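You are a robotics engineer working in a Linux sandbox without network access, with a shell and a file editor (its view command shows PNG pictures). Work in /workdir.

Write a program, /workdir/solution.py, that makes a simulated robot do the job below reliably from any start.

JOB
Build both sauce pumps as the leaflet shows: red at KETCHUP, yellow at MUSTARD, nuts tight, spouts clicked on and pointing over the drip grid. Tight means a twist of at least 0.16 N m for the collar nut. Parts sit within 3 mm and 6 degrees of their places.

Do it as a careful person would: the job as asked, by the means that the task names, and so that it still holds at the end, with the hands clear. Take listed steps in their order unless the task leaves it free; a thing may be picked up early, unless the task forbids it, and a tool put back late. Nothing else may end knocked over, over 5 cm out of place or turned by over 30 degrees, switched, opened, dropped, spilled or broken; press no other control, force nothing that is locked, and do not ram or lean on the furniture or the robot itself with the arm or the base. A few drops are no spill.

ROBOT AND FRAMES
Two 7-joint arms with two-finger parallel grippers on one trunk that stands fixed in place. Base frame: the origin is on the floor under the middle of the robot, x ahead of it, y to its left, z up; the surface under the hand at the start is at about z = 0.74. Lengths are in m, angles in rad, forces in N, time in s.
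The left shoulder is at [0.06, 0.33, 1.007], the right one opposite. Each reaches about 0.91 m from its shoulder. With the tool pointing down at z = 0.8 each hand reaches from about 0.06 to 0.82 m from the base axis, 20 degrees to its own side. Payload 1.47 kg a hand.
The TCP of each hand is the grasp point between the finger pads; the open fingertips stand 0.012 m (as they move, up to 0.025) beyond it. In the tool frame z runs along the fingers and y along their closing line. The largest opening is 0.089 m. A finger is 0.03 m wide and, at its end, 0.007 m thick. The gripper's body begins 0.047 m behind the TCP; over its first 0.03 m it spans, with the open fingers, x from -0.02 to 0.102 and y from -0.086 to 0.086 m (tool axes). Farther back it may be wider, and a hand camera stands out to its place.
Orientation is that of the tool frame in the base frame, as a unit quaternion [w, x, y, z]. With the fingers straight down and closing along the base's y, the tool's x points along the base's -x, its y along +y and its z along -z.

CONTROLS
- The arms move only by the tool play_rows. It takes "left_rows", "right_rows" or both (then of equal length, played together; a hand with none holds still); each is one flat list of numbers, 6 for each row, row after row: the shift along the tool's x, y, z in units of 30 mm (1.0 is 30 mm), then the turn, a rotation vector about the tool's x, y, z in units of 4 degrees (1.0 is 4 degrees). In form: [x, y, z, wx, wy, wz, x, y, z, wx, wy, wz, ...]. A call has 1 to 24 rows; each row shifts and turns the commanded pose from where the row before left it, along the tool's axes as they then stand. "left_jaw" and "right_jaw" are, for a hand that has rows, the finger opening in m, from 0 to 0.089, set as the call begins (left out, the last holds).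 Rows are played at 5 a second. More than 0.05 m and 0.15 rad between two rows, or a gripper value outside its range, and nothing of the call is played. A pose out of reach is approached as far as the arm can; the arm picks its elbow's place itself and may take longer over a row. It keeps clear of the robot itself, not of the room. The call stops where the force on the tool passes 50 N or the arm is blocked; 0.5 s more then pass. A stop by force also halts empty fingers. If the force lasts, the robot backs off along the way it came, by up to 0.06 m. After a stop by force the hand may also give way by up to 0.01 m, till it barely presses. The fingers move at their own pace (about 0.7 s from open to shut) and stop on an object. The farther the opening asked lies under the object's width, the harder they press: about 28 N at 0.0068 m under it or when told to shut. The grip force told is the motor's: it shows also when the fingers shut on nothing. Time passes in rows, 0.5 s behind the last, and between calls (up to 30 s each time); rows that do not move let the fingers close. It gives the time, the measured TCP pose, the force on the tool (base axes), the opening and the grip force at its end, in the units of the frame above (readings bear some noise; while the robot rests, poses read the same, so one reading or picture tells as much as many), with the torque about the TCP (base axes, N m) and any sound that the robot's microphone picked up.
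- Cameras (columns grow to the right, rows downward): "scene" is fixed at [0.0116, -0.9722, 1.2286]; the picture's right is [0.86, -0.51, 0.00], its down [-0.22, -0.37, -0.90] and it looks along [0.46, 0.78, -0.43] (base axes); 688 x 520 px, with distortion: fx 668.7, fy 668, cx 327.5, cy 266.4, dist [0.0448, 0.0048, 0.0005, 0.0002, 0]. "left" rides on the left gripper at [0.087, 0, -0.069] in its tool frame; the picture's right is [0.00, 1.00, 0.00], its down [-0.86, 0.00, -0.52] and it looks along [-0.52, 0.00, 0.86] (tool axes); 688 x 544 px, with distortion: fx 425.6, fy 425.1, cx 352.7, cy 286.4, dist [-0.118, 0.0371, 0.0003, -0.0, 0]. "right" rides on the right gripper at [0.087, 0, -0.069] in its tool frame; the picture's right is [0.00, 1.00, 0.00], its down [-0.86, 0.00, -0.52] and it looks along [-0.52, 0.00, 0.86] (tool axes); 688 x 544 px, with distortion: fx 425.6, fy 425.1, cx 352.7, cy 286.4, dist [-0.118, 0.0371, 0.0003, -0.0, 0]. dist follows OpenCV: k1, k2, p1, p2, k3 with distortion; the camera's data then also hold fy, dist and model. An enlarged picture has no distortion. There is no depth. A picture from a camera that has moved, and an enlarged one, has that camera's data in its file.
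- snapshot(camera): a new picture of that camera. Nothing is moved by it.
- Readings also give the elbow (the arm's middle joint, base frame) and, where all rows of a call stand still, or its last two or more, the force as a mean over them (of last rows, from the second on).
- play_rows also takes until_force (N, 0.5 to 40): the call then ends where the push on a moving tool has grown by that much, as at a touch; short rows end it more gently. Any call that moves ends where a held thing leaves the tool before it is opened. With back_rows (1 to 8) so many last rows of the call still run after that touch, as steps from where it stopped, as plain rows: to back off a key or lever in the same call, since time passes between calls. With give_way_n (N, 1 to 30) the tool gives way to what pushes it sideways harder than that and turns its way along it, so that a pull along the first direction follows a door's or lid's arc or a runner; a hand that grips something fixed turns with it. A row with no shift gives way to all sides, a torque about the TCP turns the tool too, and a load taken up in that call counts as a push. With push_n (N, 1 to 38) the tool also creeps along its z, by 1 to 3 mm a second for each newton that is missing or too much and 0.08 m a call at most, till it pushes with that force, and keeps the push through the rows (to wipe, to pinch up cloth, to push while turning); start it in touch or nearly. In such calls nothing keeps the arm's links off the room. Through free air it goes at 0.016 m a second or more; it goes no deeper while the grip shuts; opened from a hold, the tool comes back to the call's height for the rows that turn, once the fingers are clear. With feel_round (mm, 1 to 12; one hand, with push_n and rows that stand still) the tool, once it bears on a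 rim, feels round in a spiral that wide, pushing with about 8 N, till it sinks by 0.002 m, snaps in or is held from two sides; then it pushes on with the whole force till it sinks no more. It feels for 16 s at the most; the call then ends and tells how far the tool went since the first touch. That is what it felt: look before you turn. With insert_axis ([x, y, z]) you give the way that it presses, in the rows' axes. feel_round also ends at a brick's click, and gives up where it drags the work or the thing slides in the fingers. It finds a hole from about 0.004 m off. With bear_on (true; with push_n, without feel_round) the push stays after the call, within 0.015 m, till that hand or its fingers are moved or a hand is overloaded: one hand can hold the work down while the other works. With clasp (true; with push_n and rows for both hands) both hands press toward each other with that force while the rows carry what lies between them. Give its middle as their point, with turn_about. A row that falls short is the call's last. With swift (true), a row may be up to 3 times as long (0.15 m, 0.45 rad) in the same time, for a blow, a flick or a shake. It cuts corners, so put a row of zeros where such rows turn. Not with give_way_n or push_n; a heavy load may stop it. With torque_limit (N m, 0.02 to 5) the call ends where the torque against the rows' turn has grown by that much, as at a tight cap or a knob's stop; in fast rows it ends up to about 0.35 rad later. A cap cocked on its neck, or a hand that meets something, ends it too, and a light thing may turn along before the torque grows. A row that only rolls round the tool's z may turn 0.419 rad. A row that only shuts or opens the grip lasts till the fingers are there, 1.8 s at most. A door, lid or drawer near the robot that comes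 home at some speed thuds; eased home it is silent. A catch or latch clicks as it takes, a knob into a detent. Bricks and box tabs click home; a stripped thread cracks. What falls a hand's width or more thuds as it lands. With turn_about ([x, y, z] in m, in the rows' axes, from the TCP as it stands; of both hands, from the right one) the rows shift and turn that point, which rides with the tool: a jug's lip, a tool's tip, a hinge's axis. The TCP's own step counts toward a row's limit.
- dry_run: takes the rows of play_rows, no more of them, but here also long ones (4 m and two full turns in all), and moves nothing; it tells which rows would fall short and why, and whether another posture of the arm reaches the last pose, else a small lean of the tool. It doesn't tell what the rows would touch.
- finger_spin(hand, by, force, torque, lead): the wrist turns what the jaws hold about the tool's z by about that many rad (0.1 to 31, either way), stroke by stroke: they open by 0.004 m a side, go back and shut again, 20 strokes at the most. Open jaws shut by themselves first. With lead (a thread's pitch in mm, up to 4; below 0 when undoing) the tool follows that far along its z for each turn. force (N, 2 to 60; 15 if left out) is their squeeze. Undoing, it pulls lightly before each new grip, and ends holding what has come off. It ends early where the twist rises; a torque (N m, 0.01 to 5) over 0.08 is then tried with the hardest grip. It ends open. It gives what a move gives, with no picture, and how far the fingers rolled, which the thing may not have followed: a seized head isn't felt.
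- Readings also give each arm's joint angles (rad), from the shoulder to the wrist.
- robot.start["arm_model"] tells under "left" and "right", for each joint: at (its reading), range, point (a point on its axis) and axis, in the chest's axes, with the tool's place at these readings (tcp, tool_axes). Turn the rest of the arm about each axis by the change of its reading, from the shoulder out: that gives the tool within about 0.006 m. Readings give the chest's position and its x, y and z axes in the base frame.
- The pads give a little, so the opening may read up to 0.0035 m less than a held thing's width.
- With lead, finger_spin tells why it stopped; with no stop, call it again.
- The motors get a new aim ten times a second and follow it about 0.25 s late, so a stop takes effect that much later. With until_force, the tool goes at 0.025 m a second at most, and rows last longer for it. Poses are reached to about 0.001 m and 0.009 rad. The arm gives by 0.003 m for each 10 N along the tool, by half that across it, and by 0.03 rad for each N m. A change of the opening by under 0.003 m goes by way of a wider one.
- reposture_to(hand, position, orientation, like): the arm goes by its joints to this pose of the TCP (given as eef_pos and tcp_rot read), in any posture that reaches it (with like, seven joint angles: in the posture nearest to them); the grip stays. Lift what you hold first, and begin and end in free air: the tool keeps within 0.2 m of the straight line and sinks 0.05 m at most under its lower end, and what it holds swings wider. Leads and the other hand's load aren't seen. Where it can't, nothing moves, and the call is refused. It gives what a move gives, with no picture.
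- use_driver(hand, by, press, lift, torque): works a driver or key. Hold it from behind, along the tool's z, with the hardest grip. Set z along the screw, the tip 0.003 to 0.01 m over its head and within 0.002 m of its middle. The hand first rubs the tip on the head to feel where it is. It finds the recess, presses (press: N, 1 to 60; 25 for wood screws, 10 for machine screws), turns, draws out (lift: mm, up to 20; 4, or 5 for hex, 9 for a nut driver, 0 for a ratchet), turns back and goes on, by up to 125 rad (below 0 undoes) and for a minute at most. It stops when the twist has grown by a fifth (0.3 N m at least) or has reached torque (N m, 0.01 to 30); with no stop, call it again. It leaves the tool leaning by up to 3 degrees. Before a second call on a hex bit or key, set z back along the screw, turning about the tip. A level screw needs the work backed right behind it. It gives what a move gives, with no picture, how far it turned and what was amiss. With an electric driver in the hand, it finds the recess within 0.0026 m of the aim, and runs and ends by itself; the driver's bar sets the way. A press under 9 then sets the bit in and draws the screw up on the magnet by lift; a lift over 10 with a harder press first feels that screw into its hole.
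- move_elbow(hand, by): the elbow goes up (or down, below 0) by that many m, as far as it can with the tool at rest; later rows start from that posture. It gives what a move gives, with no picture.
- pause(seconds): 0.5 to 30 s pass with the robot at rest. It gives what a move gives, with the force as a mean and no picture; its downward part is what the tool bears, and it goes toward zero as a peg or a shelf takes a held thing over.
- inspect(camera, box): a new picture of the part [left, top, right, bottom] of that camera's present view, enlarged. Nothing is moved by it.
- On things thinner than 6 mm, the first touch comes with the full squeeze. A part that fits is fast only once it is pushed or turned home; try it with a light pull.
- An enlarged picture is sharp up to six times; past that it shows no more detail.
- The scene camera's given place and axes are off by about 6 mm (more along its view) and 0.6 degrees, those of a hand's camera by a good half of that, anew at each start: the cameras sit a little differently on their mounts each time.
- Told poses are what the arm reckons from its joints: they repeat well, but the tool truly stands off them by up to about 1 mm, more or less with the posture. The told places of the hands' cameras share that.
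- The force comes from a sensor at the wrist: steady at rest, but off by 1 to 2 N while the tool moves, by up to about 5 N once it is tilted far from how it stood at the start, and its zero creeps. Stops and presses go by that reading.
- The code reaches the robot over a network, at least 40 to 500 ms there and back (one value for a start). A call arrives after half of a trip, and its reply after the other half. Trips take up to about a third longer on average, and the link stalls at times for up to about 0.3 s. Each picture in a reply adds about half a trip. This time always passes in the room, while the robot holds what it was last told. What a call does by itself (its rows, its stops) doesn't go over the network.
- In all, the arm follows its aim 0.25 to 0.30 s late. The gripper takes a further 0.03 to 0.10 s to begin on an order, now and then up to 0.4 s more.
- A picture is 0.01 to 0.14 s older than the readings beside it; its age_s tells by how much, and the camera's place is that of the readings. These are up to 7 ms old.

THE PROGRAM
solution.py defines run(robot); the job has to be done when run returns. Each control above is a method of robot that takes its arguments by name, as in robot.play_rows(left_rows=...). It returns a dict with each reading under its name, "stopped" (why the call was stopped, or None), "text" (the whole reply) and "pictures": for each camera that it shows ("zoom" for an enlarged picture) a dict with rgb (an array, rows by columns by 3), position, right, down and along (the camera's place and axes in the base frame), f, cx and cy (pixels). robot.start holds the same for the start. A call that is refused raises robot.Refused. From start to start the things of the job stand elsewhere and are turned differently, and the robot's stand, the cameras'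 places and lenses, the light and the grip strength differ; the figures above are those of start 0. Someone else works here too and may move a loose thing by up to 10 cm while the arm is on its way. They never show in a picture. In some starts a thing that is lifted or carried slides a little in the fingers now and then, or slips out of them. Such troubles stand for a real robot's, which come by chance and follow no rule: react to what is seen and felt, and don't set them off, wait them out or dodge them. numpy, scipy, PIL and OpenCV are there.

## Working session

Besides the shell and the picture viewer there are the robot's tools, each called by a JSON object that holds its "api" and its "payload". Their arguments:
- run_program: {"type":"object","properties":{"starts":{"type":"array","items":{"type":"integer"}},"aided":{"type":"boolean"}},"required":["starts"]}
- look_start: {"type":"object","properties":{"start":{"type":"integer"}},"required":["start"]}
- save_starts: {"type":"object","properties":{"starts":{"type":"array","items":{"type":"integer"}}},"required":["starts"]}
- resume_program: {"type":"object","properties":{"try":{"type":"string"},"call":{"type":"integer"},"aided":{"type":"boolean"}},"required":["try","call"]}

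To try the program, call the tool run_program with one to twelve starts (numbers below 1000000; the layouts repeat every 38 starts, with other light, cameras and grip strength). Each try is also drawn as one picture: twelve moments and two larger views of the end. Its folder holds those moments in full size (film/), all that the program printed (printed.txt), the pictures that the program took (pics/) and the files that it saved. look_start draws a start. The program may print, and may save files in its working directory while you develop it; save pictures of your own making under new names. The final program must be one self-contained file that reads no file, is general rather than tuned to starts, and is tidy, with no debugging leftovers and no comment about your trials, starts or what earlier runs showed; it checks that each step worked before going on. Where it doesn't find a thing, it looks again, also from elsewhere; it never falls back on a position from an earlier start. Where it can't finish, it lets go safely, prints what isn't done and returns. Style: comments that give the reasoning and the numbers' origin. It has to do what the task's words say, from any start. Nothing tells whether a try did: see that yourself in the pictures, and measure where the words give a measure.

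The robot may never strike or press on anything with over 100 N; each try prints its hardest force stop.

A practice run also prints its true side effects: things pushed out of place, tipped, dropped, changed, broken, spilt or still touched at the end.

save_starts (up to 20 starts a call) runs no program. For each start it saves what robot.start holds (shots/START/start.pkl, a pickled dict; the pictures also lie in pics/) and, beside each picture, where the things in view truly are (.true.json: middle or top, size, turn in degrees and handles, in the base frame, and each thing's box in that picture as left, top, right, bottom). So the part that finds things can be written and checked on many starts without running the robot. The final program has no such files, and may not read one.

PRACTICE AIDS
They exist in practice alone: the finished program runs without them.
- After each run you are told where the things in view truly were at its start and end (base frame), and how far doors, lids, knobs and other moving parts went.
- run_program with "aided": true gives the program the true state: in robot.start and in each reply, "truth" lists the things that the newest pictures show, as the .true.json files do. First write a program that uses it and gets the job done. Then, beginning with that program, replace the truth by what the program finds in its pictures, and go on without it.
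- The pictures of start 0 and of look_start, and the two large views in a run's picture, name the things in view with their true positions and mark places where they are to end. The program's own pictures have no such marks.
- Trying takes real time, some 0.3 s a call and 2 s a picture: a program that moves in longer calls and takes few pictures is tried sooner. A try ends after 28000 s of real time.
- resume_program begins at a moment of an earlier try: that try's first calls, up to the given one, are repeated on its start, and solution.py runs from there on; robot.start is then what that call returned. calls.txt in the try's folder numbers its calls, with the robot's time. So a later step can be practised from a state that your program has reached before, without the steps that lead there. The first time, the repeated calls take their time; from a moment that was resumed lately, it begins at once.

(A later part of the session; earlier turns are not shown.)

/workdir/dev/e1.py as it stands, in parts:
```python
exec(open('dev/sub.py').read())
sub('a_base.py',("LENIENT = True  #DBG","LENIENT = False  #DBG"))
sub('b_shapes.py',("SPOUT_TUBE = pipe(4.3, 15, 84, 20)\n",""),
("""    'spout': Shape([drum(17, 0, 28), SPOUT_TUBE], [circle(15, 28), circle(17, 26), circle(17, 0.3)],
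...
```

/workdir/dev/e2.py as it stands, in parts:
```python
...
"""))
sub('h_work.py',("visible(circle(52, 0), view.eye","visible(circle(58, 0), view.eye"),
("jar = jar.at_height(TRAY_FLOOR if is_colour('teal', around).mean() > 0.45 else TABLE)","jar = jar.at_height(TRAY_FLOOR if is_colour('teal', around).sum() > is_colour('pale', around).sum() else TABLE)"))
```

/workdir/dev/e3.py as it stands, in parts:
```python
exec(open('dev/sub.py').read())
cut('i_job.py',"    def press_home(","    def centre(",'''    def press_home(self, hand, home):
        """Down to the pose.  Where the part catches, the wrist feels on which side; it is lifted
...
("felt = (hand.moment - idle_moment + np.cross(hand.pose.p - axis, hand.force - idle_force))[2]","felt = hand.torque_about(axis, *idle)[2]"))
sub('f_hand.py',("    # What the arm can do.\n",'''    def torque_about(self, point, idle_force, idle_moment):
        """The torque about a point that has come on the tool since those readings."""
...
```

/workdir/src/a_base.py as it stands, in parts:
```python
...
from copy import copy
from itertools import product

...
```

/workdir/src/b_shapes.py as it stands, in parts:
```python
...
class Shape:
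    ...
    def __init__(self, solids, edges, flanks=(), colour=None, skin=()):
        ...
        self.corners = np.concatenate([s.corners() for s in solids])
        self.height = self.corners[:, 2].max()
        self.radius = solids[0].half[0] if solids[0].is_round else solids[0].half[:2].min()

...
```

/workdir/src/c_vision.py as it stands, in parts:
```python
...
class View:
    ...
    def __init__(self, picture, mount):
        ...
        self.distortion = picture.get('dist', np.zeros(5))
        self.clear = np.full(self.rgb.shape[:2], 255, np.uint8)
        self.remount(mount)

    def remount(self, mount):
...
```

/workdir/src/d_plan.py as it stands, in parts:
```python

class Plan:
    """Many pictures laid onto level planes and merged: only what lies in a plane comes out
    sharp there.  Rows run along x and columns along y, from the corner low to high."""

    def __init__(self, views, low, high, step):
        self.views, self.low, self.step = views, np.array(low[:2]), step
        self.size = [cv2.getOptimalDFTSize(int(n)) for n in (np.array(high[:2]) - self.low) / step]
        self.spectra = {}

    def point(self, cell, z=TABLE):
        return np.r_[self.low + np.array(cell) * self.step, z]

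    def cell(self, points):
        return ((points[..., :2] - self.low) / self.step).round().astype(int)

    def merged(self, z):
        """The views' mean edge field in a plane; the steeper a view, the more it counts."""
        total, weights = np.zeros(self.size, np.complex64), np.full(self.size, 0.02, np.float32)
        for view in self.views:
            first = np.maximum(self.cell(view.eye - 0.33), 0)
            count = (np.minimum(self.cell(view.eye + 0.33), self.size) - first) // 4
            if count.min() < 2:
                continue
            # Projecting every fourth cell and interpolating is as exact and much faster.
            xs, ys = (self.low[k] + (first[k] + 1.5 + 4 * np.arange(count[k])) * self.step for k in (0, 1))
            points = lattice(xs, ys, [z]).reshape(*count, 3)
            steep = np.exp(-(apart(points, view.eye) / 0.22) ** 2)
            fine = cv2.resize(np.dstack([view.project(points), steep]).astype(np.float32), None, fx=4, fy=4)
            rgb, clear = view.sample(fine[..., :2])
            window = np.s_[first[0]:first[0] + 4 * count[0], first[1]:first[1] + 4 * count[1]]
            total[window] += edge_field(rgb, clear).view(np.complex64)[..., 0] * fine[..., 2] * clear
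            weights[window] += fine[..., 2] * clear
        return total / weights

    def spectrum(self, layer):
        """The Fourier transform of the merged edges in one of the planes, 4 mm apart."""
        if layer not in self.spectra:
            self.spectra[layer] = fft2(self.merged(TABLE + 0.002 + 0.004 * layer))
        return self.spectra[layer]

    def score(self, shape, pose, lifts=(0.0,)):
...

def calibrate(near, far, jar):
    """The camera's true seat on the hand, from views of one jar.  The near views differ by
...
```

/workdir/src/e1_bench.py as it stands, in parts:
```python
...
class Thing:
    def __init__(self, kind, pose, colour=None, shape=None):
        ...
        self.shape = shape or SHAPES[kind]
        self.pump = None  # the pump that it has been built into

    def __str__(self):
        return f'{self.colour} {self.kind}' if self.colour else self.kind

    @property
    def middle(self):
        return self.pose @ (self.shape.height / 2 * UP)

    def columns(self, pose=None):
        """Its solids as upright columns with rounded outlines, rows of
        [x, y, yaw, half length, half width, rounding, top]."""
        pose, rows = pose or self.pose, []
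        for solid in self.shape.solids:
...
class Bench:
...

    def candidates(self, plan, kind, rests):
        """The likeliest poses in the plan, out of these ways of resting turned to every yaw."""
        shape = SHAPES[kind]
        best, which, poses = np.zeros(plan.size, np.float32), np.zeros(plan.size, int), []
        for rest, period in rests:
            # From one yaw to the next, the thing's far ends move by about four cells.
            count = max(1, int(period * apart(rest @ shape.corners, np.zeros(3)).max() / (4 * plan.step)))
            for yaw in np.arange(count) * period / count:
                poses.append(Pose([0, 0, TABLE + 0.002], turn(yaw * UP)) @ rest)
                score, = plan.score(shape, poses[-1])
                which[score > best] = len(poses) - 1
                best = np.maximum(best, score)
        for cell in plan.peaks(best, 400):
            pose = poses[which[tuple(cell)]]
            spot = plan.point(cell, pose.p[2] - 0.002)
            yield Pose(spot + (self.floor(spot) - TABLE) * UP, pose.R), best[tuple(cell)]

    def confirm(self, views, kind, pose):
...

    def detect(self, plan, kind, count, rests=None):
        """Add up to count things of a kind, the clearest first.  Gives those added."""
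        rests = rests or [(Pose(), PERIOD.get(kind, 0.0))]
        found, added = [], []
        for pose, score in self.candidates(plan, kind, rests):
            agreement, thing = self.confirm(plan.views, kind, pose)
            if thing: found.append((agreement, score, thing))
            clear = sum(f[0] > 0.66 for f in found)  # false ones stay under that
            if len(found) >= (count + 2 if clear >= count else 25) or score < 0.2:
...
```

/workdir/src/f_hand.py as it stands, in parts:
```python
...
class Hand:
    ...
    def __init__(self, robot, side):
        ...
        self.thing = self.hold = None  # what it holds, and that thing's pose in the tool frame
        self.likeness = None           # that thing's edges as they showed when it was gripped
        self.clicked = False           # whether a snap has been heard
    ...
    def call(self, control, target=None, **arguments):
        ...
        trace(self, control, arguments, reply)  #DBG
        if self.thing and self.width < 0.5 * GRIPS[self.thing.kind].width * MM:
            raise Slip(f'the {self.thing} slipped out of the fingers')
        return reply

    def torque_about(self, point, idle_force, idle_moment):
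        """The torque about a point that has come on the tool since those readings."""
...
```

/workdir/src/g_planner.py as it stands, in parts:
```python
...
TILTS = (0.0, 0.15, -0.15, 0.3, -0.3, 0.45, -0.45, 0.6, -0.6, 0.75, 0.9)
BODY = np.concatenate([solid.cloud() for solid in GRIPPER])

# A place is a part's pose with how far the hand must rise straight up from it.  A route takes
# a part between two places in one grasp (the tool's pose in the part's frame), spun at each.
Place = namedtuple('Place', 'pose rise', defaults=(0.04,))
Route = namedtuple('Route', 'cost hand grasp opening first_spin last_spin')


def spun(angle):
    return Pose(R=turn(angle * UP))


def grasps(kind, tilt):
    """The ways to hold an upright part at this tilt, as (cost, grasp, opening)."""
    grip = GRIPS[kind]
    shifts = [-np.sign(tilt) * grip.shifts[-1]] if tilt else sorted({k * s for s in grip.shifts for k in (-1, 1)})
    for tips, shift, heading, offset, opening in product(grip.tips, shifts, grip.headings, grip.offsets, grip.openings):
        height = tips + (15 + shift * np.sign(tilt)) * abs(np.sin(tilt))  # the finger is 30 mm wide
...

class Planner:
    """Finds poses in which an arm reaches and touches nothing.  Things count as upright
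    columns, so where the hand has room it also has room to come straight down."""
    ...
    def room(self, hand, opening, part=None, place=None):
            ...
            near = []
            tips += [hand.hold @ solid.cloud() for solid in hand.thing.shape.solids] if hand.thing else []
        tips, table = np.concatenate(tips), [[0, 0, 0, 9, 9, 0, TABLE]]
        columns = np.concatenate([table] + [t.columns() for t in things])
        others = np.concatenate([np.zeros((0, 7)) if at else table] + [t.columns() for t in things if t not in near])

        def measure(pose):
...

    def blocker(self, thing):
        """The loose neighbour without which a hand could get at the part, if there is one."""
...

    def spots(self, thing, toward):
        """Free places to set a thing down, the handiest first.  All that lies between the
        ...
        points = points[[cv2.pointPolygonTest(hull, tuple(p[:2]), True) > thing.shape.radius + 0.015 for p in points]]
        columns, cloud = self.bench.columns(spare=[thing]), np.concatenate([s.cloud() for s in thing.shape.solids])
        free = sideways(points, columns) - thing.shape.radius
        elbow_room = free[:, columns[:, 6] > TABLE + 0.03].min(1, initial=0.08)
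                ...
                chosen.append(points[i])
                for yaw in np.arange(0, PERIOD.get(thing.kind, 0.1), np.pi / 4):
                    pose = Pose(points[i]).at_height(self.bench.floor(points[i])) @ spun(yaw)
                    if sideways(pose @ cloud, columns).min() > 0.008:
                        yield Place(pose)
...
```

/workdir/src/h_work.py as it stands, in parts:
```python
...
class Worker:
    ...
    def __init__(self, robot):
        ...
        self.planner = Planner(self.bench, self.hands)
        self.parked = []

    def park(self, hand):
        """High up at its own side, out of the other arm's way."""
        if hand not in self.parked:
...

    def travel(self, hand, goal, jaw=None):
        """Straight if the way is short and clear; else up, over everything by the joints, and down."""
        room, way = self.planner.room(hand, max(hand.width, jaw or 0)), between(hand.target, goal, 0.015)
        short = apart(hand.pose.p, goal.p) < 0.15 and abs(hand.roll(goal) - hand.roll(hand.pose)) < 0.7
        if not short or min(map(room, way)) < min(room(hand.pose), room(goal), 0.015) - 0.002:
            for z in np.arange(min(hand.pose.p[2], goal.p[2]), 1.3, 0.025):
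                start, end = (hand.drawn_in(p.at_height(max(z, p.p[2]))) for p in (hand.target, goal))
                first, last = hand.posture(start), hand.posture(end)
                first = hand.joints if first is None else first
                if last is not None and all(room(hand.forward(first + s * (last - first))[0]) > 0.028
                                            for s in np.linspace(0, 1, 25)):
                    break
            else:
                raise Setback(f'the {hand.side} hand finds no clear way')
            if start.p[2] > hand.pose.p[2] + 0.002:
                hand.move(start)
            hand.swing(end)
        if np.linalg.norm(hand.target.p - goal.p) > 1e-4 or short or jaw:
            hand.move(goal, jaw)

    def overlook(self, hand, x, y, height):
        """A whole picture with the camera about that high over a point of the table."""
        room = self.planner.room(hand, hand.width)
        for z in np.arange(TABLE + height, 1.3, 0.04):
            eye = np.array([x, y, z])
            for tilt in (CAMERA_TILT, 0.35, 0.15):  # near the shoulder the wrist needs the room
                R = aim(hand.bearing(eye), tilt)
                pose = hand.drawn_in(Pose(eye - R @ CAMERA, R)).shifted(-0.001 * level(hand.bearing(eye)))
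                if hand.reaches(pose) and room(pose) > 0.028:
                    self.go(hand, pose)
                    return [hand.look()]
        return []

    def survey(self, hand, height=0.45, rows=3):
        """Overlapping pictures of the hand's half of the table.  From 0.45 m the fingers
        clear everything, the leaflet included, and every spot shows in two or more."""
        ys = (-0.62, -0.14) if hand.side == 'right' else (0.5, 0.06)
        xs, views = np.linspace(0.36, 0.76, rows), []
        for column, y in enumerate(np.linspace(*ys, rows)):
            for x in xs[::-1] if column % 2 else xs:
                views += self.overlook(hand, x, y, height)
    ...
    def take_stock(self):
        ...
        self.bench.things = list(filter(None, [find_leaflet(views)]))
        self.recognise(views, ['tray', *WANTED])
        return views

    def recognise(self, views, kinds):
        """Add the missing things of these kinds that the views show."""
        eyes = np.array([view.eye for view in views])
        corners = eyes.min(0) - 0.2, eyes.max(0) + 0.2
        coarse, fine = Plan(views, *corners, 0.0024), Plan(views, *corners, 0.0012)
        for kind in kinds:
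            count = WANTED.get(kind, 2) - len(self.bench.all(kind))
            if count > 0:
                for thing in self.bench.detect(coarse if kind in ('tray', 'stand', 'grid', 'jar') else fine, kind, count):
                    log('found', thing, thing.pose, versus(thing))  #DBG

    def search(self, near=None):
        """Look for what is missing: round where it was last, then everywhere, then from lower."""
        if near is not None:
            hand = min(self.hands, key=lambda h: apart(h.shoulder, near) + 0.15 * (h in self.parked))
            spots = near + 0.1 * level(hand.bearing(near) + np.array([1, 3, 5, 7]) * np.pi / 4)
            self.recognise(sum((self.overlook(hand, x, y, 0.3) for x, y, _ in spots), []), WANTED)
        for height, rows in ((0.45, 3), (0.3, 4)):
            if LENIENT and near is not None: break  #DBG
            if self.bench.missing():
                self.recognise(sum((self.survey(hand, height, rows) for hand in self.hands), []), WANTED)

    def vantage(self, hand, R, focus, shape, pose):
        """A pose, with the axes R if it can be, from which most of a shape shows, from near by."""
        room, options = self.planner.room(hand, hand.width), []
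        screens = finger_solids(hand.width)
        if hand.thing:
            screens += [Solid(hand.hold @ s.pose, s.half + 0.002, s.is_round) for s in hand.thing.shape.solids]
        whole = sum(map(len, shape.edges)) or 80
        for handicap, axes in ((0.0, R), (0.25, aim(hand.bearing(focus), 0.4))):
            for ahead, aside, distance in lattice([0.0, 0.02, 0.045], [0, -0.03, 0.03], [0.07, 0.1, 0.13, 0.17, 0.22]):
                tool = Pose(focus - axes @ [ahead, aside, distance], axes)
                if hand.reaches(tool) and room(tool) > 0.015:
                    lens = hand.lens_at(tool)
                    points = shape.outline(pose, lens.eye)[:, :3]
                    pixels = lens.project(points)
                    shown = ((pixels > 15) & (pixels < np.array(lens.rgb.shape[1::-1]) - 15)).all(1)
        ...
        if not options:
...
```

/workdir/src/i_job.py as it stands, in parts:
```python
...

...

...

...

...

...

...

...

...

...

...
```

```bash
cd /workdir; python3 - <<'EOF'
exec(open('/workdir/dev/sub.py').read())
# --- change detection in the plan
sub('c_vision.py',("        self.clear = np.full(self.rgb.shape[:2], 255, np.uint8)\n","        self.clear = np.full(self.rgb.shape[:2], 255, np.uint8)\n        self.earlier = None  # a view from the same place, taken at the start\n"))
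cut('d_plan.py','class Plan:','    def spectrum(','''class Plan:
    """Many pictures laid onto level planes and merged: only what lies in a plane comes out
    sharp there.  Rows run along x and columns along y, from the corner low to high.  A plan
    of the news leaves out the edges that the earlier pictures show too."""

    def __init__(self, views, low, high, step, news=False):
        self.views, self.low, self.step, self.news = views, np.array(low[:2]), step, news
        self.size = [cv2.getOptimalDFTSize(int(n)) for n in (np.array(high[:2]) - self.low) / step]
        self.spectra = {}

    def point(self, cell, z=TABLE):
        return np.r_[self.low + np.array(cell) * self.step, z]

    def cell(self, points):
        return ((points[..., :2] - self.low) / self.step).round().astype(int)

    @staticmethod
    def laid_out(view, points):
        """A view's edge field on a lattice four times as fine as these points, and its weight:
        the steeper the view, the more.  Interpolating the projection is as exact, and faster."""
        steep = np.exp(-(apart(points, view.eye) / 0.22) ** 2)
        fine = cv2.resize(np.dstack([view.project(points), steep]).astype(np.float32), None, fx=4, fy=4)
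        rgb, clear = view.sample(fine[..., :2])
        return edge_field(rgb, clear).view(np.complex64)[..., 0], fine[..., 2] * clear

    def merged(self, z):
        """The views' mean edge field in a plane."""
        total, weights = np.zeros(self.size, np.complex64), np.full(self.size, 0.02, np.float32)
        for view in self.views:
            first = np.maximum(self.cell(view.eye - 0.33), 0)
            count = (np.minimum(self.cell(view.eye + 0.33), self.size) - first) // 4
            if count.min() < 2:
                continue
            xs, ys = (self.low[k] + (first[k] + 1.5 + 4 * np.arange(count[k])) * self.step for k in (0, 1))
            points = lattice(xs, ys, [z]).reshape(*count, 3)
            field, weight = self.laid_out(view, points)
            if self.news and view.earlier:
                known = (field * self.laid_out(view.earlier, points)[0].conj()).real / (np.abs(field) ** 2 + 1e-4)
                field *= np.clip(1 - 1.5 * known, 0, 1)
            window = np.s_[first[0]:first[0] + 4 * count[0], first[1]:first[1] + 4 * count[1]]
            total[window] += field * weight
            weights[window] += weight
        return total / weights

''')
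sub('e1_bench.py',('''    def candidates(self, plan, kind, rests):
        """The likeliest poses in the plan, out of these ways of resting turned to every yaw."""
        shape = SHAPES[kind]
        best, which, poses = np.zeros(plan.size, np.float32), np.zeros(plan.size, int), []
        for rest, period in rests:
            # From one yaw to the next, the thing's far ends move by about four cells.
            count = max(1, int(period * apart(rest @ shape.corners, np.zeros(3)).max() / (4 * plan.step)))
            for yaw in np.arange(count) * period / count:
                poses.append(Pose([0, 0, TABLE + 0.002], turn(yaw * UP)) @ rest)
                score, = plan.score(shape, poses[-1])
                which[score > best] = len(poses) - 1
                best = np.maximum(best, score)
        for cell in plan.peaks(best, 400):
            pose = poses[which[tuple(cell)]]
            spot = plan.point(cell, pose.p[2] - 0.002)
            yield Pose(spot + (self.floor(spot) - TABLE) * UP, pose.R), best[tuple(cell)]
''','''    def candidates(self, plan, kind):
        """The likeliest upright poses in the plan, with their scores."""
        shape, period = SHAPES[kind], PERIOD.get(kind, 0.0)
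        best, yaws = np.zeros(plan.size, np.float32), np.zeros(plan.size)
        # From one yaw to the next, the thing's far ends move by about four cells.
        count = max(1, int(period * apart(shape.corners, 0).max() / (4 * plan.step)))
        for yaw in np.arange(count) * period / count:
            score, = plan.score(shape, Pose([0, 0, TABLE + 0.002], turn(yaw * UP)))
            yaws[score > best] = yaw
            best = np.maximum(best, score)
        for cell in plan.peaks(best, 400):
            spot = plan.point(cell)
            yield Pose(spot, turn(yaws[tuple(cell)] * UP)).at_height(self.floor(spot)), best[tuple(cell)]
'''),('''    def detect(self, plan, kind, count, rests=None):''','''    def detect(self, plan, kind, count):'''),
('''        rests = rests or [(Pose(), PERIOD.get(kind, 0.0))]
''',''),('self.candidates(plan, kind, rests)','self.candidates(plan, kind)'),
('''            if thing: found.append((agreement, score, thing))''','''            if thing:
                found.append((agreement, score, thing))'''),
('''    @property
    def middle(self):
        return self.pose @ (self.shape.height / 2 * UP)
''','''    @property
    def middle(self):
        return self.pose @ self.shape.middle

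    @property
    def fallen(self):
        return self.pose.R[2, 2] < np.cos(0.06)
'''),
('''    def candidates(self, plan, kind):''','''    def review(self, views):
        """Forget the loose parts that the views don't show standing where they were."""
        for thing in [t for t in self.all(*FALLEN) if not t.pump]:
            showing = self.views_of(views, thing.pose @ (thing.shape.height * UP))
            if thing.fallen or showing and fit(showing, thing.shape, thing.pose, [0.001, 0.001, 0, 0, 0, 0])[1].max() < 0.4:
                log('  forgot', thing, thing.pose, versus(thing))  #DBG
                self.things.remove(thing)

    def candidates(self, plan, kind):'''))
sub('b_shapes.py',("        self.height = self.corners[:, 2].max()\n","        self.cloud = np.concatenate([s.cloud() for s in solids])\n        self.middle = (self.corners.min(0) + self.corners.max(0)) / 2\n        self.reach = np.linalg.norm(self.corners - self.middle, axis=1).max()\n        self.height = self.corners[:, 2].max()\n"))
EOF
cat > src/e2_fallen.py <<'EOF'

# ---------------------------------------------------------------- fallen parts

def all_round(kind, edges=(), flanks=(), skin=(), screens=None):
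    """A part's shape with what shows only once it has fallen over."""
    shape = copy(SHAPES[kind])
    shape.edges, shape.flanks, shape.skin = [*shape.edges, *edges], [*shape.flanks, *flanks], [*shape.skin, *skin]
    shape.solids = shape.solids[:screens]
    return shape


def helix(radius, low, high, turns):
    angles = np.linspace(0, 2 * np.pi * turns, 24 * turns)
    points = (radius * level(angles) + np.outer(np.linspace(low, high, len(angles)), UP)) * MM
    return np.c_[points, unit(np.gradient(points, axis=0))]


FALLEN = {
    'grid': SHAPES['grid'],
    'jar': all_round('jar', [circle(46, 0.5)], skin=[circle(46.4, 30), circle(30, 0)]),
    'lid': all_round('lid', [circle(47.4, 7), circle(42, 0.5), circle(39, 0.5), circle(16.8, 7)], skin=[circle(28, 7)], screens=2),
    'cylinder': all_round('cylinder', [circle(21, 93.3), circle(5.5, 0)], [drum(16, 99, 110)], [circle(15.4, 30)]),
    'ball': SHAPES['ball'],
    'spring': all_round('spring', [helix(11.3, 1, 53, 8)]),
    'plunger': all_round('plunger', [circle(12, 0.3)], [drum(12, 1, 13)], [circle(12, 7)]),
    'nut': all_round('nut', [circle(16.5, 0)], [drum(22, 1, 18)]),
    'ring': all_round('ring', [circle(6.6, 0)]),
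    'spout': all_round('spout', [circle(6.3, 0)], skin=[line((20, y, 20.25), (75, y, 20.25)) for y in (-4.4, 4.4)]),
}
# Heights over the table at which a part may come to rest: on table or tray, the stand's apron,
# rims and holders, the grid, the stand's top, or a lid.
LEDGES = np.array([2, 10, 14, 26, 66, 110]) * MM


def attitudes(kind, angle):
    """The ways in which a part may lie, about that angle apart."""
    period = PERIOD.get(kind, 2 * np.pi)
    if kind in PERIOD:  # a long part lies nearly level, rolled about its length
        rolls = spread(0.5, 2 * angle) if kind == 'grid' else spread(np.pi, np.pi / 2 / int(0.45 / angle))[1:]
        leans = [(turn([0, pitch, 0]) @ turn([roll, 0, 0]), 1) for pitch in (0, -0.14, 0.14) for roll in rolls]
    else:
        most = {'ball': 0, 'spring': np.pi / 2, 'ring': np.pi / 2}.get(kind, np.pi)  # both ends of these are alike
        leans = [(turn([tilt, 0, 0]), np.sin(tilt)) for tilt in np.linspace(0, most, 2 * int(np.ceil(most / angle / 2)) + 1)]
    return [turn(yaw * UP) @ lean for lean, share in leans
            for yaw in np.linspace(0, period, int(share * period / angle) + 1, endpoint=False)]


class Searcher:
    """Finds a part in some views, in whatever way it lies."""

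    def __init__(self, bench, views, kind):
        self.bench, self.views, self.kind, self.shape = bench, views, kind, FALLEN[kind]
        self.columns = bench.columns(spare=bench.all('leaflet'))

    def rests(self, pose, slack):
        """Whether, within that slack, the part bears on something and sinks into nothing tall."""
        points, tops = pose @ self.shape.cloud, self.columns[:, 6]
        inside, floor = sideways(points, self.columns), self.bench.floor(pose.p)
        sunk, borne = ((np.where(under, tops, floor).max(1, initial=floor) - points[:, 2]).max()
                       for under in ((inside < -slack) & (tops > TABLE + 0.017), inside < slack))
        return sunk < slack and borne > -slack

    def guesses(self, middle, half, fineness):
        """Scores and poses at which the outline fits the merged views, at most half from a middle.
        From one attitude to the next, the part's ends move by fineness."""
        shape = self.shape
        step = 0.0024 if shape.reach > 0.04 else 0.0016
        plan = Plan(self.views, middle - half - shape.reach, middle + half + shape.reach, step, news=True)
        cells = lattice(*[plan.low[k] + step * np.arange(plan.size[k]) for k in (0, 1)], [0]).reshape(*plan.size, 3)
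        ground, within = np.zeros(plan.size), (np.abs(cells - middle) < half)[..., :2].all(2)
        for column in self.columns:
            ground = np.maximum(ground, (column[6] - TABLE) * (sideways(cells, column[None])[..., 0] < 0))
        around = np.ones([2 * int(shape.reach / step) + 1] * 2, np.uint8)
        masks = np.array([cv2.dilate(np.uint8(np.abs(ground - z) < 0.0035), around) & within & (ground < z + shape.reach)
                          for z in LEDGES])
        present, found = masks.any((1, 2)), []
        for R in attitudes(self.kind, fineness / shape.reach) if present.any() else ():
            pose = Pose(-R @ shape.middle, R).at_height(TABLE - (shape.corners @ R[2]).min())
            scores = plan.score(shape, pose, LEDGES[present]) * masks[present]
            best = scores.max(0)
            found += [(best[i, j], pose.shifted(plan.point((i, j), LEDGES[present][scores[:, i, j].argmax()])))
                      for i, j in plan.peaks(best, 60 if self.kind == 'ball' else 6)]
        return sorted(found, key=lambda f: -f[0])

    def settle(self, pose, seated=False):
        """Fit a pose freely.  Gives how well the three best views agree with it, and the thing."""
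        shape = self.shape
        views = self.bench.views_of(self.views, np.r_[(pose @ shape.middle)[:2], (pose @ shape.corners)[:, 2].max()])
        if not views or not colour_of(views, shape, pose, 0.25):
            return 0.0, None
        turns = [0] * 3 if self.kind == 'ball' else [0.1, 0.1, 0.1 * (self.kind in (*PERIOD, 'spring'))]
        for _ in range(2):
            pose, shares = fit(views, shape, pose, [0.005] * 3 + turns, Pose(pose @ shape.middle, pose.R))
        colour = colour_of(views, shape, pose)
        if not colour or not (seated or self.rests(pose, 0.003)):
            return 0.0, None
        best = np.sort(shares)[-3:]
        return best.sum() / max(len(best), 1.5), Thing(self.kind, pose, colour if shape.colour == 'sauce' else None)

    def findings(self, middle, half, fineness):
        """What the best guesses settle to, as (agreement, score, thing)."""
        tried, found = [], []
        for score, pose in self.guesses(middle, half, fineness):
            mark = np.r_[pose @ self.shape.middle, 0.025 * pose.R[:, 2], 0.025 * pose.R[:, 0] * (self.kind in PERIOD)]
            if not any(np.abs(mark - other).max() < 0.004 for other in tried) and self.rests(pose, 0.006):
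                tried.append(mark)
                agreement, thing = self.settle(pose)
                found += [(agreement, score, thing)] if thing else []
            if len(found) == 40 or len(tried) == 600:
                break
        return found

    def suspects(self):
        """The four likeliest places."""
        eyes, places = np.array([view.eye for view in self.views]), []
        found = self.findings((eyes.min(0) + eyes.max(0)) / 2, np.ptp(eyes, axis=0) / 2 + 0.15, 0.012)
        for agreement, score, thing in sorted(found, key=lambda f: -f[0] - f[1]):
            if all(apart(thing.middle, place) > 0.04 for place in places):
                log(f'  suspect {thing} {agreement:.2f}/{score:.2f}', thing.pose, versus(thing)) if len(places) < 4 else 0  #DBG
                places.append(thing.middle)
        return places[:4]

    def identify(self, place):
        """The best fit near a place, as (agreement, thing).  Like rims lie close together and
        trap a fit, so the best ones are shaken, and turned end over end, and fitted again."""
        found = sorted(self.findings(place, np.full(3, 0.04), 0.006), key=lambda f: -f[0])
        chance, best = np.random.default_rng(0), (0.0, None)
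        for agreement, _, thing in found[:3]:
            for attempt in range(16):
                axes = thing.pose.R
                twist = np.pi * axes[:, 0] if attempt % 8 == 7 else chance.normal(0, 0.003 / self.shape.reach, 3)
                twist = twist + chance.uniform(-3, 3) * axes[:, 2] * (self.kind == 'spring' and attempt % 8 < 7)
                start = thing.pose.turned(twist * (self.kind != 'ball'), thing.middle).shifted(chance.normal(0, 0.0015, 3))
                agreement, thing = max((agreement, thing), self.settle(start), key=lambda f: f[0])
            best = max(best, (agreement, thing), key=lambda f: f[0])
        return best
EOF
python3 - <<'EOF'
exec(open('/workdir/dev/sub.py').read())
sub('f_hand.py',("        self.likeness = None           #","        self.held_width = 0.0          # the jaws' reading on it\n        self.likeness = None           #"),
("        if self.thing and self.width < 0.5 * GRIPS[self.thing.kind].width * MM:\n","        if self.has_lost_hold():\n"),
("    def torque_about(","""    def has_lost_hold(self):
        return self.thing and self.width < max(self.held_width / 2, self.held_width - 0.005)

    def torque_about("""))
sub('g_planner.py',("BODY = np.concatenate([solid.cloud() for solid in GRIPPER])\n","""BODY = np.concatenate([solid.cloud() for solid in GRIPPER])
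# Where a fallen part can be pinched across: a frame whose z is the axis there, and the width.
BARRELS = {
    'lid': [(Pose(0.003 * UP), 84)],
    'cylinder': [(Pose(z * UP), 31) for z in (0.062, 0.04)],
    'spring': [(Pose(z * UP), 22.5) for z in (0.03, 0.042)],
    'plunger': [(Pose(z * UP), 12) for z in (0.062, 0.04, 0.08)],
    'nut': [(Pose(0.0095 * UP), 43.5)],
    'ring': [(Pose(0.007 * UP), 22)],
    'spout': [(Pose(0.015 * UP), 34), (Pose([0.04, 0, 0.02025], turn([0, np.pi / 2, 0])), 9.3)],
}
# A part that is let go at this lean drops onto its foot: half of the angle at which it would
# topple, and more for the lid, which is a disc.
RIGHTING = {'grid': 0.0, 'jar': 0.3, 'lid': 1.2, 'cylinder': 0.12, 'spring': 0.18, 'plunger': 0.12,
            'nut': 0.6, 'ring': 0.5, 'spout': 0.42}
BACK_OFF = Pose(-0.05 * UP)  # along the tool, till the fingers are clear of such a part
"""),
("Route = namedtuple('Route', 'cost hand grasp opening first_spin last_spin')\n","Route = namedtuple('Route', 'cost hand grasp opening first_spin last_spin')\nRescue = namedtuple('Rescue', 'hand grasp width opening release')\n"),
('''class Planner:
''','''def pinches(kind):
    """The ways to hold a part that lies anyhow, as (cost, grasp, width, opening)."""
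    grip, spins = GRIPS[kind], np.arange(24) * np.pi / 12
    for tilt in TILTS if kind in ('grid', 'jar', 'lid') else ():
        for cost, grasp, opening in grasps(kind, tilt):
            for spin in spins[::12] if kind == 'grid' else spins:
                yield 0.3 * cost, spun(spin) @ grasp, grip.width * MM, opening
    for rank, (barrel, width) in enumerate(BARRELS.get(kind, ())):
        width, cloud = width * MM, SHAPES[kind].cloud
        for spin, pitch, shift, depth in product(spins, spins, (0, -0.005, 0.005, -0.01, 0.01), (0.01, 0.005)):
            R = aim(spin, pitch)
            grasp = barrel @ Pose(-R @ [shift, 0, fingertip(width) - depth], R)
            x, y, z = (grasp.inverse() @ cloud).T  # wider sections must stay clear of the fingers
            if not ((np.abs(x) < 0.0165) & (np.abs(y) > width / 2 + 0.001) & (z < fingertip(width) + 0.0015)).any():
                for cost, play in ((0, 0.016), (0.5, 0.008)):
                    yield 0.3 * rank + cost + 30 * (abs(shift) + 0.01 - depth), grasp, width, min(width + play, 0.089)


def tilt_of(tool):
    return np.arccos(np.clip(-tool.R[2, 2], -1, 1))


def releases(kind, grasp):
    """Poses over the origin in which to let a part go, with their costs: upright, or leaning so
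    that the tool stands steeper, or else on its side, from where the next grip will stand it up."""
    shape, away = SHAPES[kind], unit(grasp.R[:, 2] * [1, 1, 0])
    for lean, cost in [(share * RIGHTING[kind], 0.6 * share ** 2) for share in (0, 0.5, 1)] + [(np.pi / 2, 4.0)]:
        pose = Pose().turned(lean * np.cross(UP, away), shape.radius * away)
        pose = pose.shifted(-(pose @ shape.corners)[:, 2].min() * UP)
        yield cost + (30 * (pose @ shape.middle)[2] if cost == 4.0 else 0), pose


class Planner:
'''),
("        others = np.concatenate([np.zeros((0, 7)) if at else table] + [t.columns() for t in things if t not in near])\n",
 "        others = np.concatenate([table] + [t.columns() for t in things if t not in near])\n        if at:  # the fingertips may come close to what it rests on\n            others = others[others[:, 6] > (place @ at.shape.corners)[:, 2].min() + 0.0015]\n"),
("""            tips += [hand.hold @ solid.cloud() for solid in hand.thing.shape.solids] if hand.thing else []""","""            tips += [hand.hold @ hand.thing.shape.cloud] if hand.thing else []"""),
('''    def blocker(self, thing):''','''    def admits(self, hand, thing, pose, grasp, opening, margin):
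        """Whether the hand can come along its axis onto a part in that pose."""
        way = [pose @ grasp @ Pose(share * BACK_OFF.p) for share in (0, 0.5, 1)]
        return (all(map(hand.reaches, way)) and min(map(self.room(hand, opening, thing, pose), way)) > margin
                and all(hand.posture(tool) is not None for tool in way[::2]))

    def rescue(self, thing):
        """The cheapest way to take a fallen part and let it go at a free spot; None if none is."""
        def clears(tool, opening, floor):
            fingers = np.concatenate([solid.corners() for solid in finger_solids(opening)])
            return tilt_of(tool) < 1.35 and (tool @ fingers)[:, 2].min() > floor + 0.001 and (tool @ BODY)[:, 2].min() > floor + 0.006

        floor, options = (thing.pose @ thing.shape.corners)[:, 2].min(), []
        for cost, grasp, width, opening in pinches(thing.kind):
            tool = thing.pose @ grasp
            if tilt_of(tool) < 1.35 and abs(tool.R[2, 1]) < 0.6 and clears(tool, opening, floor):
                cost += tilt_of(tool) ** 2 + 2 * abs(tool.R[2, 1])
                ends = [(cost + more + 0.7 * tilt_of(pose @ grasp) ** 2, grasp, width, opening, pose)
                        for more, pose in releases(thing.kind, grasp) if clears(pose @ grasp, opening, 0)]
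                options += sorted(ends, key=lambda o: o[0])[:1]
        spots, failures = list(islice(self.spots(thing, thing.pose.p, yaws=np.arange(12) * np.pi / 6), 150)), 0
        for cost, grasp, width, opening, release in sorted(options, key=lambda o: o[0]):
            for hand in sorted(self.hands, key=lambda h: apart(h.shoulder, thing.pose.p)):
                if failures < 40 and self.admits(hand, thing, thing.pose, grasp, opening, 0.003):
                    for spot in spots:
                        pose = spot.pose @ release
                        free = sideways(pose @ thing.shape.cloud, self.bench.columns(spare=[thing])).min() > 0.008
                        if abs(hand.roll(pose @ grasp)) < 1.0 and free and self.admits(hand, thing, pose, grasp, opening, 0.008):
                            log(f'  rescue {thing} cost {cost:.2f} {hand.side} w{width * 1e3:.0f}/{opening * 1e3:.0f} tool', thing.pose @ grasp, '->', pose @ grasp, 'part', pose)  #DBG
                            return Rescue(hand, grasp, width, opening, pose)
                    failures += 1

    def blocker(self, thing):'''),
("    def spots(self, thing, toward):","    def spots(self, thing, toward, yaws=None):"),
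("        columns, cloud = self.bench.columns(spare=[thing]), np.concatenate([s.cloud() for s in thing.shape.solids])\n","        columns = self.bench.columns(spare=[thing])\n"),
("                for yaw in np.arange(0, PERIOD.get(thing.kind, 0.1), np.pi / 4):","                for yaw in np.arange(0, PERIOD.get(thing.kind, 0.1), np.pi / 4) if yaws is None else yaws:"),
("sideways(pose @ cloud, columns)","sideways(pose @ thing.shape.cloud, columns)"))
sub('a_base.py',("from itertools import product","from itertools import islice, product"))
cut('h_work.py','    def travel(','    def calibrate(','''    def travel(self, hand, goal, jaw=None):
        """Straight if the way is short and clear; else over everything by the joints, and down.
        A part is carried in short legs, each no higher than it has to be."""
        room, way = self.planner.room(hand, max(hand.width, jaw or 0)), between(hand.target, goal, 0.015)
        short = apart(hand.pose.p, goal.p) < 0.15 and abs(hand.roll(goal) - hand.roll(hand.pose)) < 0.7
        if not short or min(map(room, way)) < min(room(hand.pose), room(goal), 0.015) - 0.002:
            last = hand.posture(hand.drawn_in(goal))
            if hand.thing and last is not None:
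                for joints in np.linspace(hand.joints, last, 2 + int(apart(hand.pose.p, goal.p) / 0.15))[1:-1]:
                    self.hop(hand, hand.forward(joints)[0].at_height(hand.target.p[2]), room)
            self.hop(hand, goal, room)
        if np.linalg.norm(hand.target.p - goal.p) > 1e-4 or short or jaw:
            hand.move(goal, jaw)

    def hop(self, hand, goal, room):
        """Up to the lowest height from which the swing to over the goal is clear, and across."""
        for z in np.arange(min(hand.pose.p[2], goal.p[2]), 1.3, 0.015):
            start, end = (hand.drawn_in(p.at_height(max(z, p.p[2]))) for p in (hand.target, goal))
            first, last = hand.posture(start), hand.posture(end)
            first = hand.joints if first is None else first
            if last is not None and all(room(hand.forward(joints)[0]) > 0.028 for joints in np.linspace(first, last, 25)):
                if start.p[2] > hand.pose.p[2] + 0.002:
                    hand.move(start)
                return hand.swing(end)
        raise Setback(f'the {hand.side} hand finds no clear way')

    def overlook(self, hand, eye, tilt=CAMERA_TILT, points=None):
        """A picture from about there, in a list that is empty if the camera can't get there."""
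        room = self.planner.room(hand, hand.width)
        for z in np.arange(eye[2], 1.3, 0.04):
            for lean in (tilt, 0.35, 0.15):  # near the shoulder the wrist needs the room
                R = aim(hand.bearing(eye), lean)
                pose = hand.drawn_in(Pose(np.r_[eye[:2], z] - R @ CAMERA, R)).shifted(-0.001 * level(hand.bearing(eye)))
                if hand.reaches(pose) and room(pose) > 0.028:
                    self.go(hand, pose)
                    return [hand.look(points)]
        return []

    def survey(self, hand, height=0.45, rows=3):
        """Overlapping pictures of the hand's half of the table.  From 0.45 m the fingers
        clear everything, the leaflet included, and every spot shows in two or more."""
        ys = (-0.62, -0.14) if hand.side == 'right' else (0.5, 0.06)
        xs, views = np.linspace(0.36, 0.76, rows), []
        if hand.width < 0.08:
            self.go(hand, hand.target, 0.089)  # open fingers hide the least
        for column, y in enumerate(np.linspace(*ys, rows)):
            for x in xs[::-1] if column % 2 else xs:
                views += self.overlook(hand, np.array([x, y, TABLE + height]))
        return views

    def look_round(self, place, half=None):
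        """Pictures of a place from four sides, enlarged to half on either side of it if given."""
        hand = min(self.hands, key=lambda h: apart(h.shoulder, place) + 0.1 * (h in self.parked))
        ahead, views = level(hand.bearing(place)), []
        points = half and place + lattice([-half, half], [-half, half], [0])
        for along, across in ((1, 1), (1, -1), (-1, -1), (-1, 1)):
            eye = place + 0.075 * along * ahead + 0.085 * across * np.cross(UP, ahead) + 0.26 * UP
            views += self.overlook(hand, eye, 0.4 - 0.28 * along, points)  # the place shows above the fingers
        return views

''')
sub('h_work.py',("        self.parked = []\n\n","        self.parked = []\n        self.first_views = []\n\n"),
("""        self.recognise(views, ['tray', *WANTED])
        return views
""","""        self.recognise(views, ['tray', *WANTED])
        self.first_views = views
"""))
cut('h_work.py','    def recognise(','    def vantage(','''    def recognise(self, views, kinds):
        """Add the missing things of these kinds that the views show upright, and give them."""
        eyes, added = np.array([view.eye for view in views]), []
        corners = eyes.min(0) - 0.2, eyes.max(0) + 0.2
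        coarse, fine = Plan(views, *corners, 0.0024), Plan(views, *corners, 0.0012)
        for kind in kinds:
            count = WANTED.get(kind, 2) - len(self.bench.all(kind))
            if count > 0:
                added += self.bench.detect(coarse if kind in ('tray', 'stand', 'grid', 'jar') else fine, kind, count)
        for thing in added: log('found', thing, thing.pose, versus(thing))  #DBG
        return added

    def find_stand(self, views):
        """Find the stand anew, as it may have been pushed aside."""
        known, self.bench.things = self.bench.things, self.bench.all('leaflet')
        found, self.bench.things = self.recognise(views, ['stand']), known
        if not self.bench.all('stand'):
            self.bench.things += found
        elif found and apart(found[0].pose @ found[0].shape.corners, self.stand.pose @ self.stand.shape.corners).max() > 0.005:
            self.shift_stand(found[0].pose)

    @property
    def stand(self):
        return self.bench.all('stand')[0]

    def shift_stand(self, pose):
        """The stand stands loose, and all that is built goes where it goes."""
        change = pose @ self.stand.pose.inverse()
        for thing in [self.stand] + [t for t in self.bench.things if t.pump]:
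            thing.pose = change @ thing.pose

    def examine(self, kind, place):
        """Look closely for a part near a place; add it if it is there, and tell whether it is."""
        views = self.look_round(place, SHAPES[kind].reach + 0.03)
        for view in views: SHOTS[[s['call'] for s in SHOTS].index(view.number)].update(what='examine', kind=kind, place=place, truth=list(TRUTH))  #DBG
        note(); checkpoint(self)  #DBG
        agreement, thing = Searcher(self.bench, views, kind).identify(place)
        log(f'  examined {kind} c{CALLS[0]} {agreement:.2f}', *((thing, thing.pose, f'{thing.pose.R[2, 2]:.2f}', versus(thing)) if thing else ()))  #DBG
        if agreement < 0.5 or thing.colour and any(t.colour == thing.colour for t in self.bench.all(kind)):
            return False
        upright = Pose(thing.pose.p, turn(thing.pose.yaw * UP))
        if kind in ('spring', 'ring') and thing.pose.R[2, 2] < 0:  # both ends are alike
            thing.pose = thing.pose.turned(np.pi * thing.pose.R[:, 0], thing.middle)
        if kind not in PERIOD:  # spin it so that its y is level, as the pinches have it
            thing.pose = thing.pose @ spun(compass(thing.pose.R[2]))
        if not thing.fallen:
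            upright, floor = turn(thing.pose.yaw * UP), self.bench.floor(thing.middle)
            thing.pose = Pose(thing.middle - upright @ thing.shape.middle, upright)
            thing.pose = thing.pose.at_height(floor if thing.pose.p[2] < floor + 0.0025 else thing.pose.p[2])
        self.bench.things.append(thing)
        return True

    def find(self, views):
        """Examine the places where the views may show a missing part."""
        for kind in [kind for kind in self.bench.missing() if kind in FALLEN and views]:
            standing = self.recognise(views, [kind])
            self.bench.things = [t for t in self.bench.things if t not in standing]
            for place in [t.middle for t in standing]:
                self.examine(kind, place)
            for place in Searcher(self.bench, views, kind).suspects() if kind in self.bench.missing() else ():
                if kind in self.bench.missing():
                    self.examine(kind, place)

    def search(self, near=None):
        """Look for what is missing: for news since the first survey, then round where it was
        last and round the stand, then everywhere from lower down."""
        views = sum((self.survey(hand) for hand in sorted(self.hands, key=self.parked.count)), [])
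        for view in views:
            view.earlier = next((old for old in self.first_views if np.linalg.norm(old.eye - view.eye) < 0.004), None)
        log('SEARCH', [v.number for v in views], sum(v.earlier is not None for v in views)); checkpoint(self)  #DBG
        self.find_stand(views)
        self.bench.review(views)
        self.find(views)
        for place in [t.middle for t in self.bench.all('stand')] + ([] if near is None else [np.r_[near[:2], TABLE + 0.03]]):
            if self.bench.missing():
                self.find(self.look_round(place))
        for hand in self.hands:
            if self.bench.missing():
                self.find(self.survey(hand, 0.3, 4))

''')
sub('h_work.py',("        upright = Pose(thing.pose.p, turn(thing.pose.yaw * UP))\n        if kind in ('spring'","        if kind in ('spring'"))
sub('i_job.py',('''    @property
    def stand(self):
        return self.bench.all('stand')[0]

    def read_labels(self, views):''','''    def read_labels(self):'''),
("        stand, votes = self.stand.pose, 0\n","        stand, views, votes = self.stand.pose, self.first_views, 0\n"),
("""                front = stand @ [0, -0.2, 0]
                views = self.overlook(min(self.hands, key=lambda h: apart(h.shoulder, front)), *front[:2], 0.35)
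""","""                front = stand @ [0, -0.2, 0.35]
                views = self.overlook(min(self.hands, key=lambda h: apart(h.shoulder, front)), front)
"""),
("""            views = self.take_stock()
""","""            self.take_stock()
"""),("self.read_labels(views)","self.read_labels()"))
cut('i_job.py','    def pick(','    def forget(','''    def take(self, hand, thing, tool, before, width, opening):
        """Go from the pose before onto the part, shut the fingers, and check that they hold it."""
        self.go(hand, before, opening)
        if hand.lower(tool) and np.linalg.norm(hand.pose.p - tool.p) > 0.0025:
            trouble = 'met something at'
        else:
            hand.set_jaw(0.0)
            if abs(hand.width - width) < 0.003:
                hand.thing, hand.hold, hand.held_width = thing, hand.pose.inverse() @ thing.pose, hand.width
                # The fingers centre the part along their closing line; along the pads it stays put.
                hand.hold.p[1] = (tool.inverse() @ thing.pose).p[1]
                hand.likeness = None
                return self.bench.things.remove(thing)
            hand.set_jaw(opening)
            trouble = 'did not close on'
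        hand.move(before)
        if thing.fallen or thing.missed:
            self.forget(thing)
        thing.missed = not thing.missed
        raise Setback(f'the fingers {trouble} the {thing}')

    def pick(self, thing, route):
        hand, grip, spin = route.hand, GRIPS[thing.kind], spun(route.first_spin)
        if not self.measure(hand, thing, (thing.pose @ spin @ route.grasp).R):
            self.forget(thing)
            raise Setback(f'the {thing} is not where it was seen')
        tool = thing.pose @ spin @ route.grasp
        above = tool.shifted((thing.shape.height - grip.tips[0] * MM + 0.01) * UP)
        self.take(hand, thing, tool, above, grip.width * MM, route.opening)
        hand.hold = hand.hold @ spin
        self.memorise(hand)
        hand.move(hand.target.shifted(0.035 * UP))  # clear of the trays' rims and holders

    def let_go(self, hand, opening):
        thing, hand.thing = hand.thing, None
        thing.pose = hand.pose @ hand.hold
        self.bench.things.append(thing)
        hand.set_jaw(opening)
        hand.move(hand.target.shifted((thing.shape.height - GRIPS[thing.kind].tips[0] * MM + 0.012) * UP))

    def stand_up(self, thing, rescue):
        """Take a fallen part, turn it in the air, let it go at a free spot, and see how it stands."""
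        hand, tool = rescue.hand, thing.pose @ rescue.grasp
        self.take(hand, thing, tool, tool @ BACK_OFF, rescue.width, rescue.opening)
        hand.move(hand.target.shifted(0.035 * UP))
        tool = rescue.release @ hand.hold.inverse()
        self.go(hand, tool.shifted(0.015 * UP))
        hand.lower(tool.shifted(-0.004 * UP), 2.5, 0.02)
        log('  release', hand.pose @ hand.hold, versus(thing, hand.pose @ hand.hold))  #DBG
        hand.thing, self.last_seen = None, rescue.release.p
        hand.set_jaw(rescue.opening)
        hand.move(hand.target @ BACK_OFF)
        hand.move(hand.target.shifted((2 * thing.shape.reach) * UP))
        if self.examine(thing.kind, rescue.release @ thing.shape.middle):
            self.last_seen = None

''')
cut('i_job.py','    def insert(','    def press_home(','''    def sight_seat(self, kind, pump, route):
        """Measure what the part goes into, with the hand turned as it will be for that."""
        seat = self.seat(kind, pump, STEPS[kind].entry) @ spun(route.last_spin)
        focus = seat.at_height(TABLE + 0.015).p if kind == 'grid' else seat.p
        return self.measure(route.hand, pump.parts.get(STEPS[kind].on, self.stand), (seat @ route.grasp).R, focus)

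    def insert(self, pump, route, sighted):
        """Lower the held part onto its seat.  If it won't go in, measure both again."""
        hand, kind = route.hand, route.hand.thing.kind
        for attempt in range(3 if hand.likeness else 1):  # a part that can't be gauged is better gripped anew
            if (attempt or not sighted) and not self.sight_seat(kind, pump, route):
                self.last_seen = self.stand.pose.p
                raise Setback(f'the {STEPS[kind].on} is not where it was seen')
            goal = self.goal(kind, pump)
            above = goal.pose.shifted(goal.rise * UP) @ spun(route.last_spin)
            self.go(hand, above @ hand.hold.inverse())
            if self.gauge(hand):
                hand.move(above @ hand.hold.inverse())
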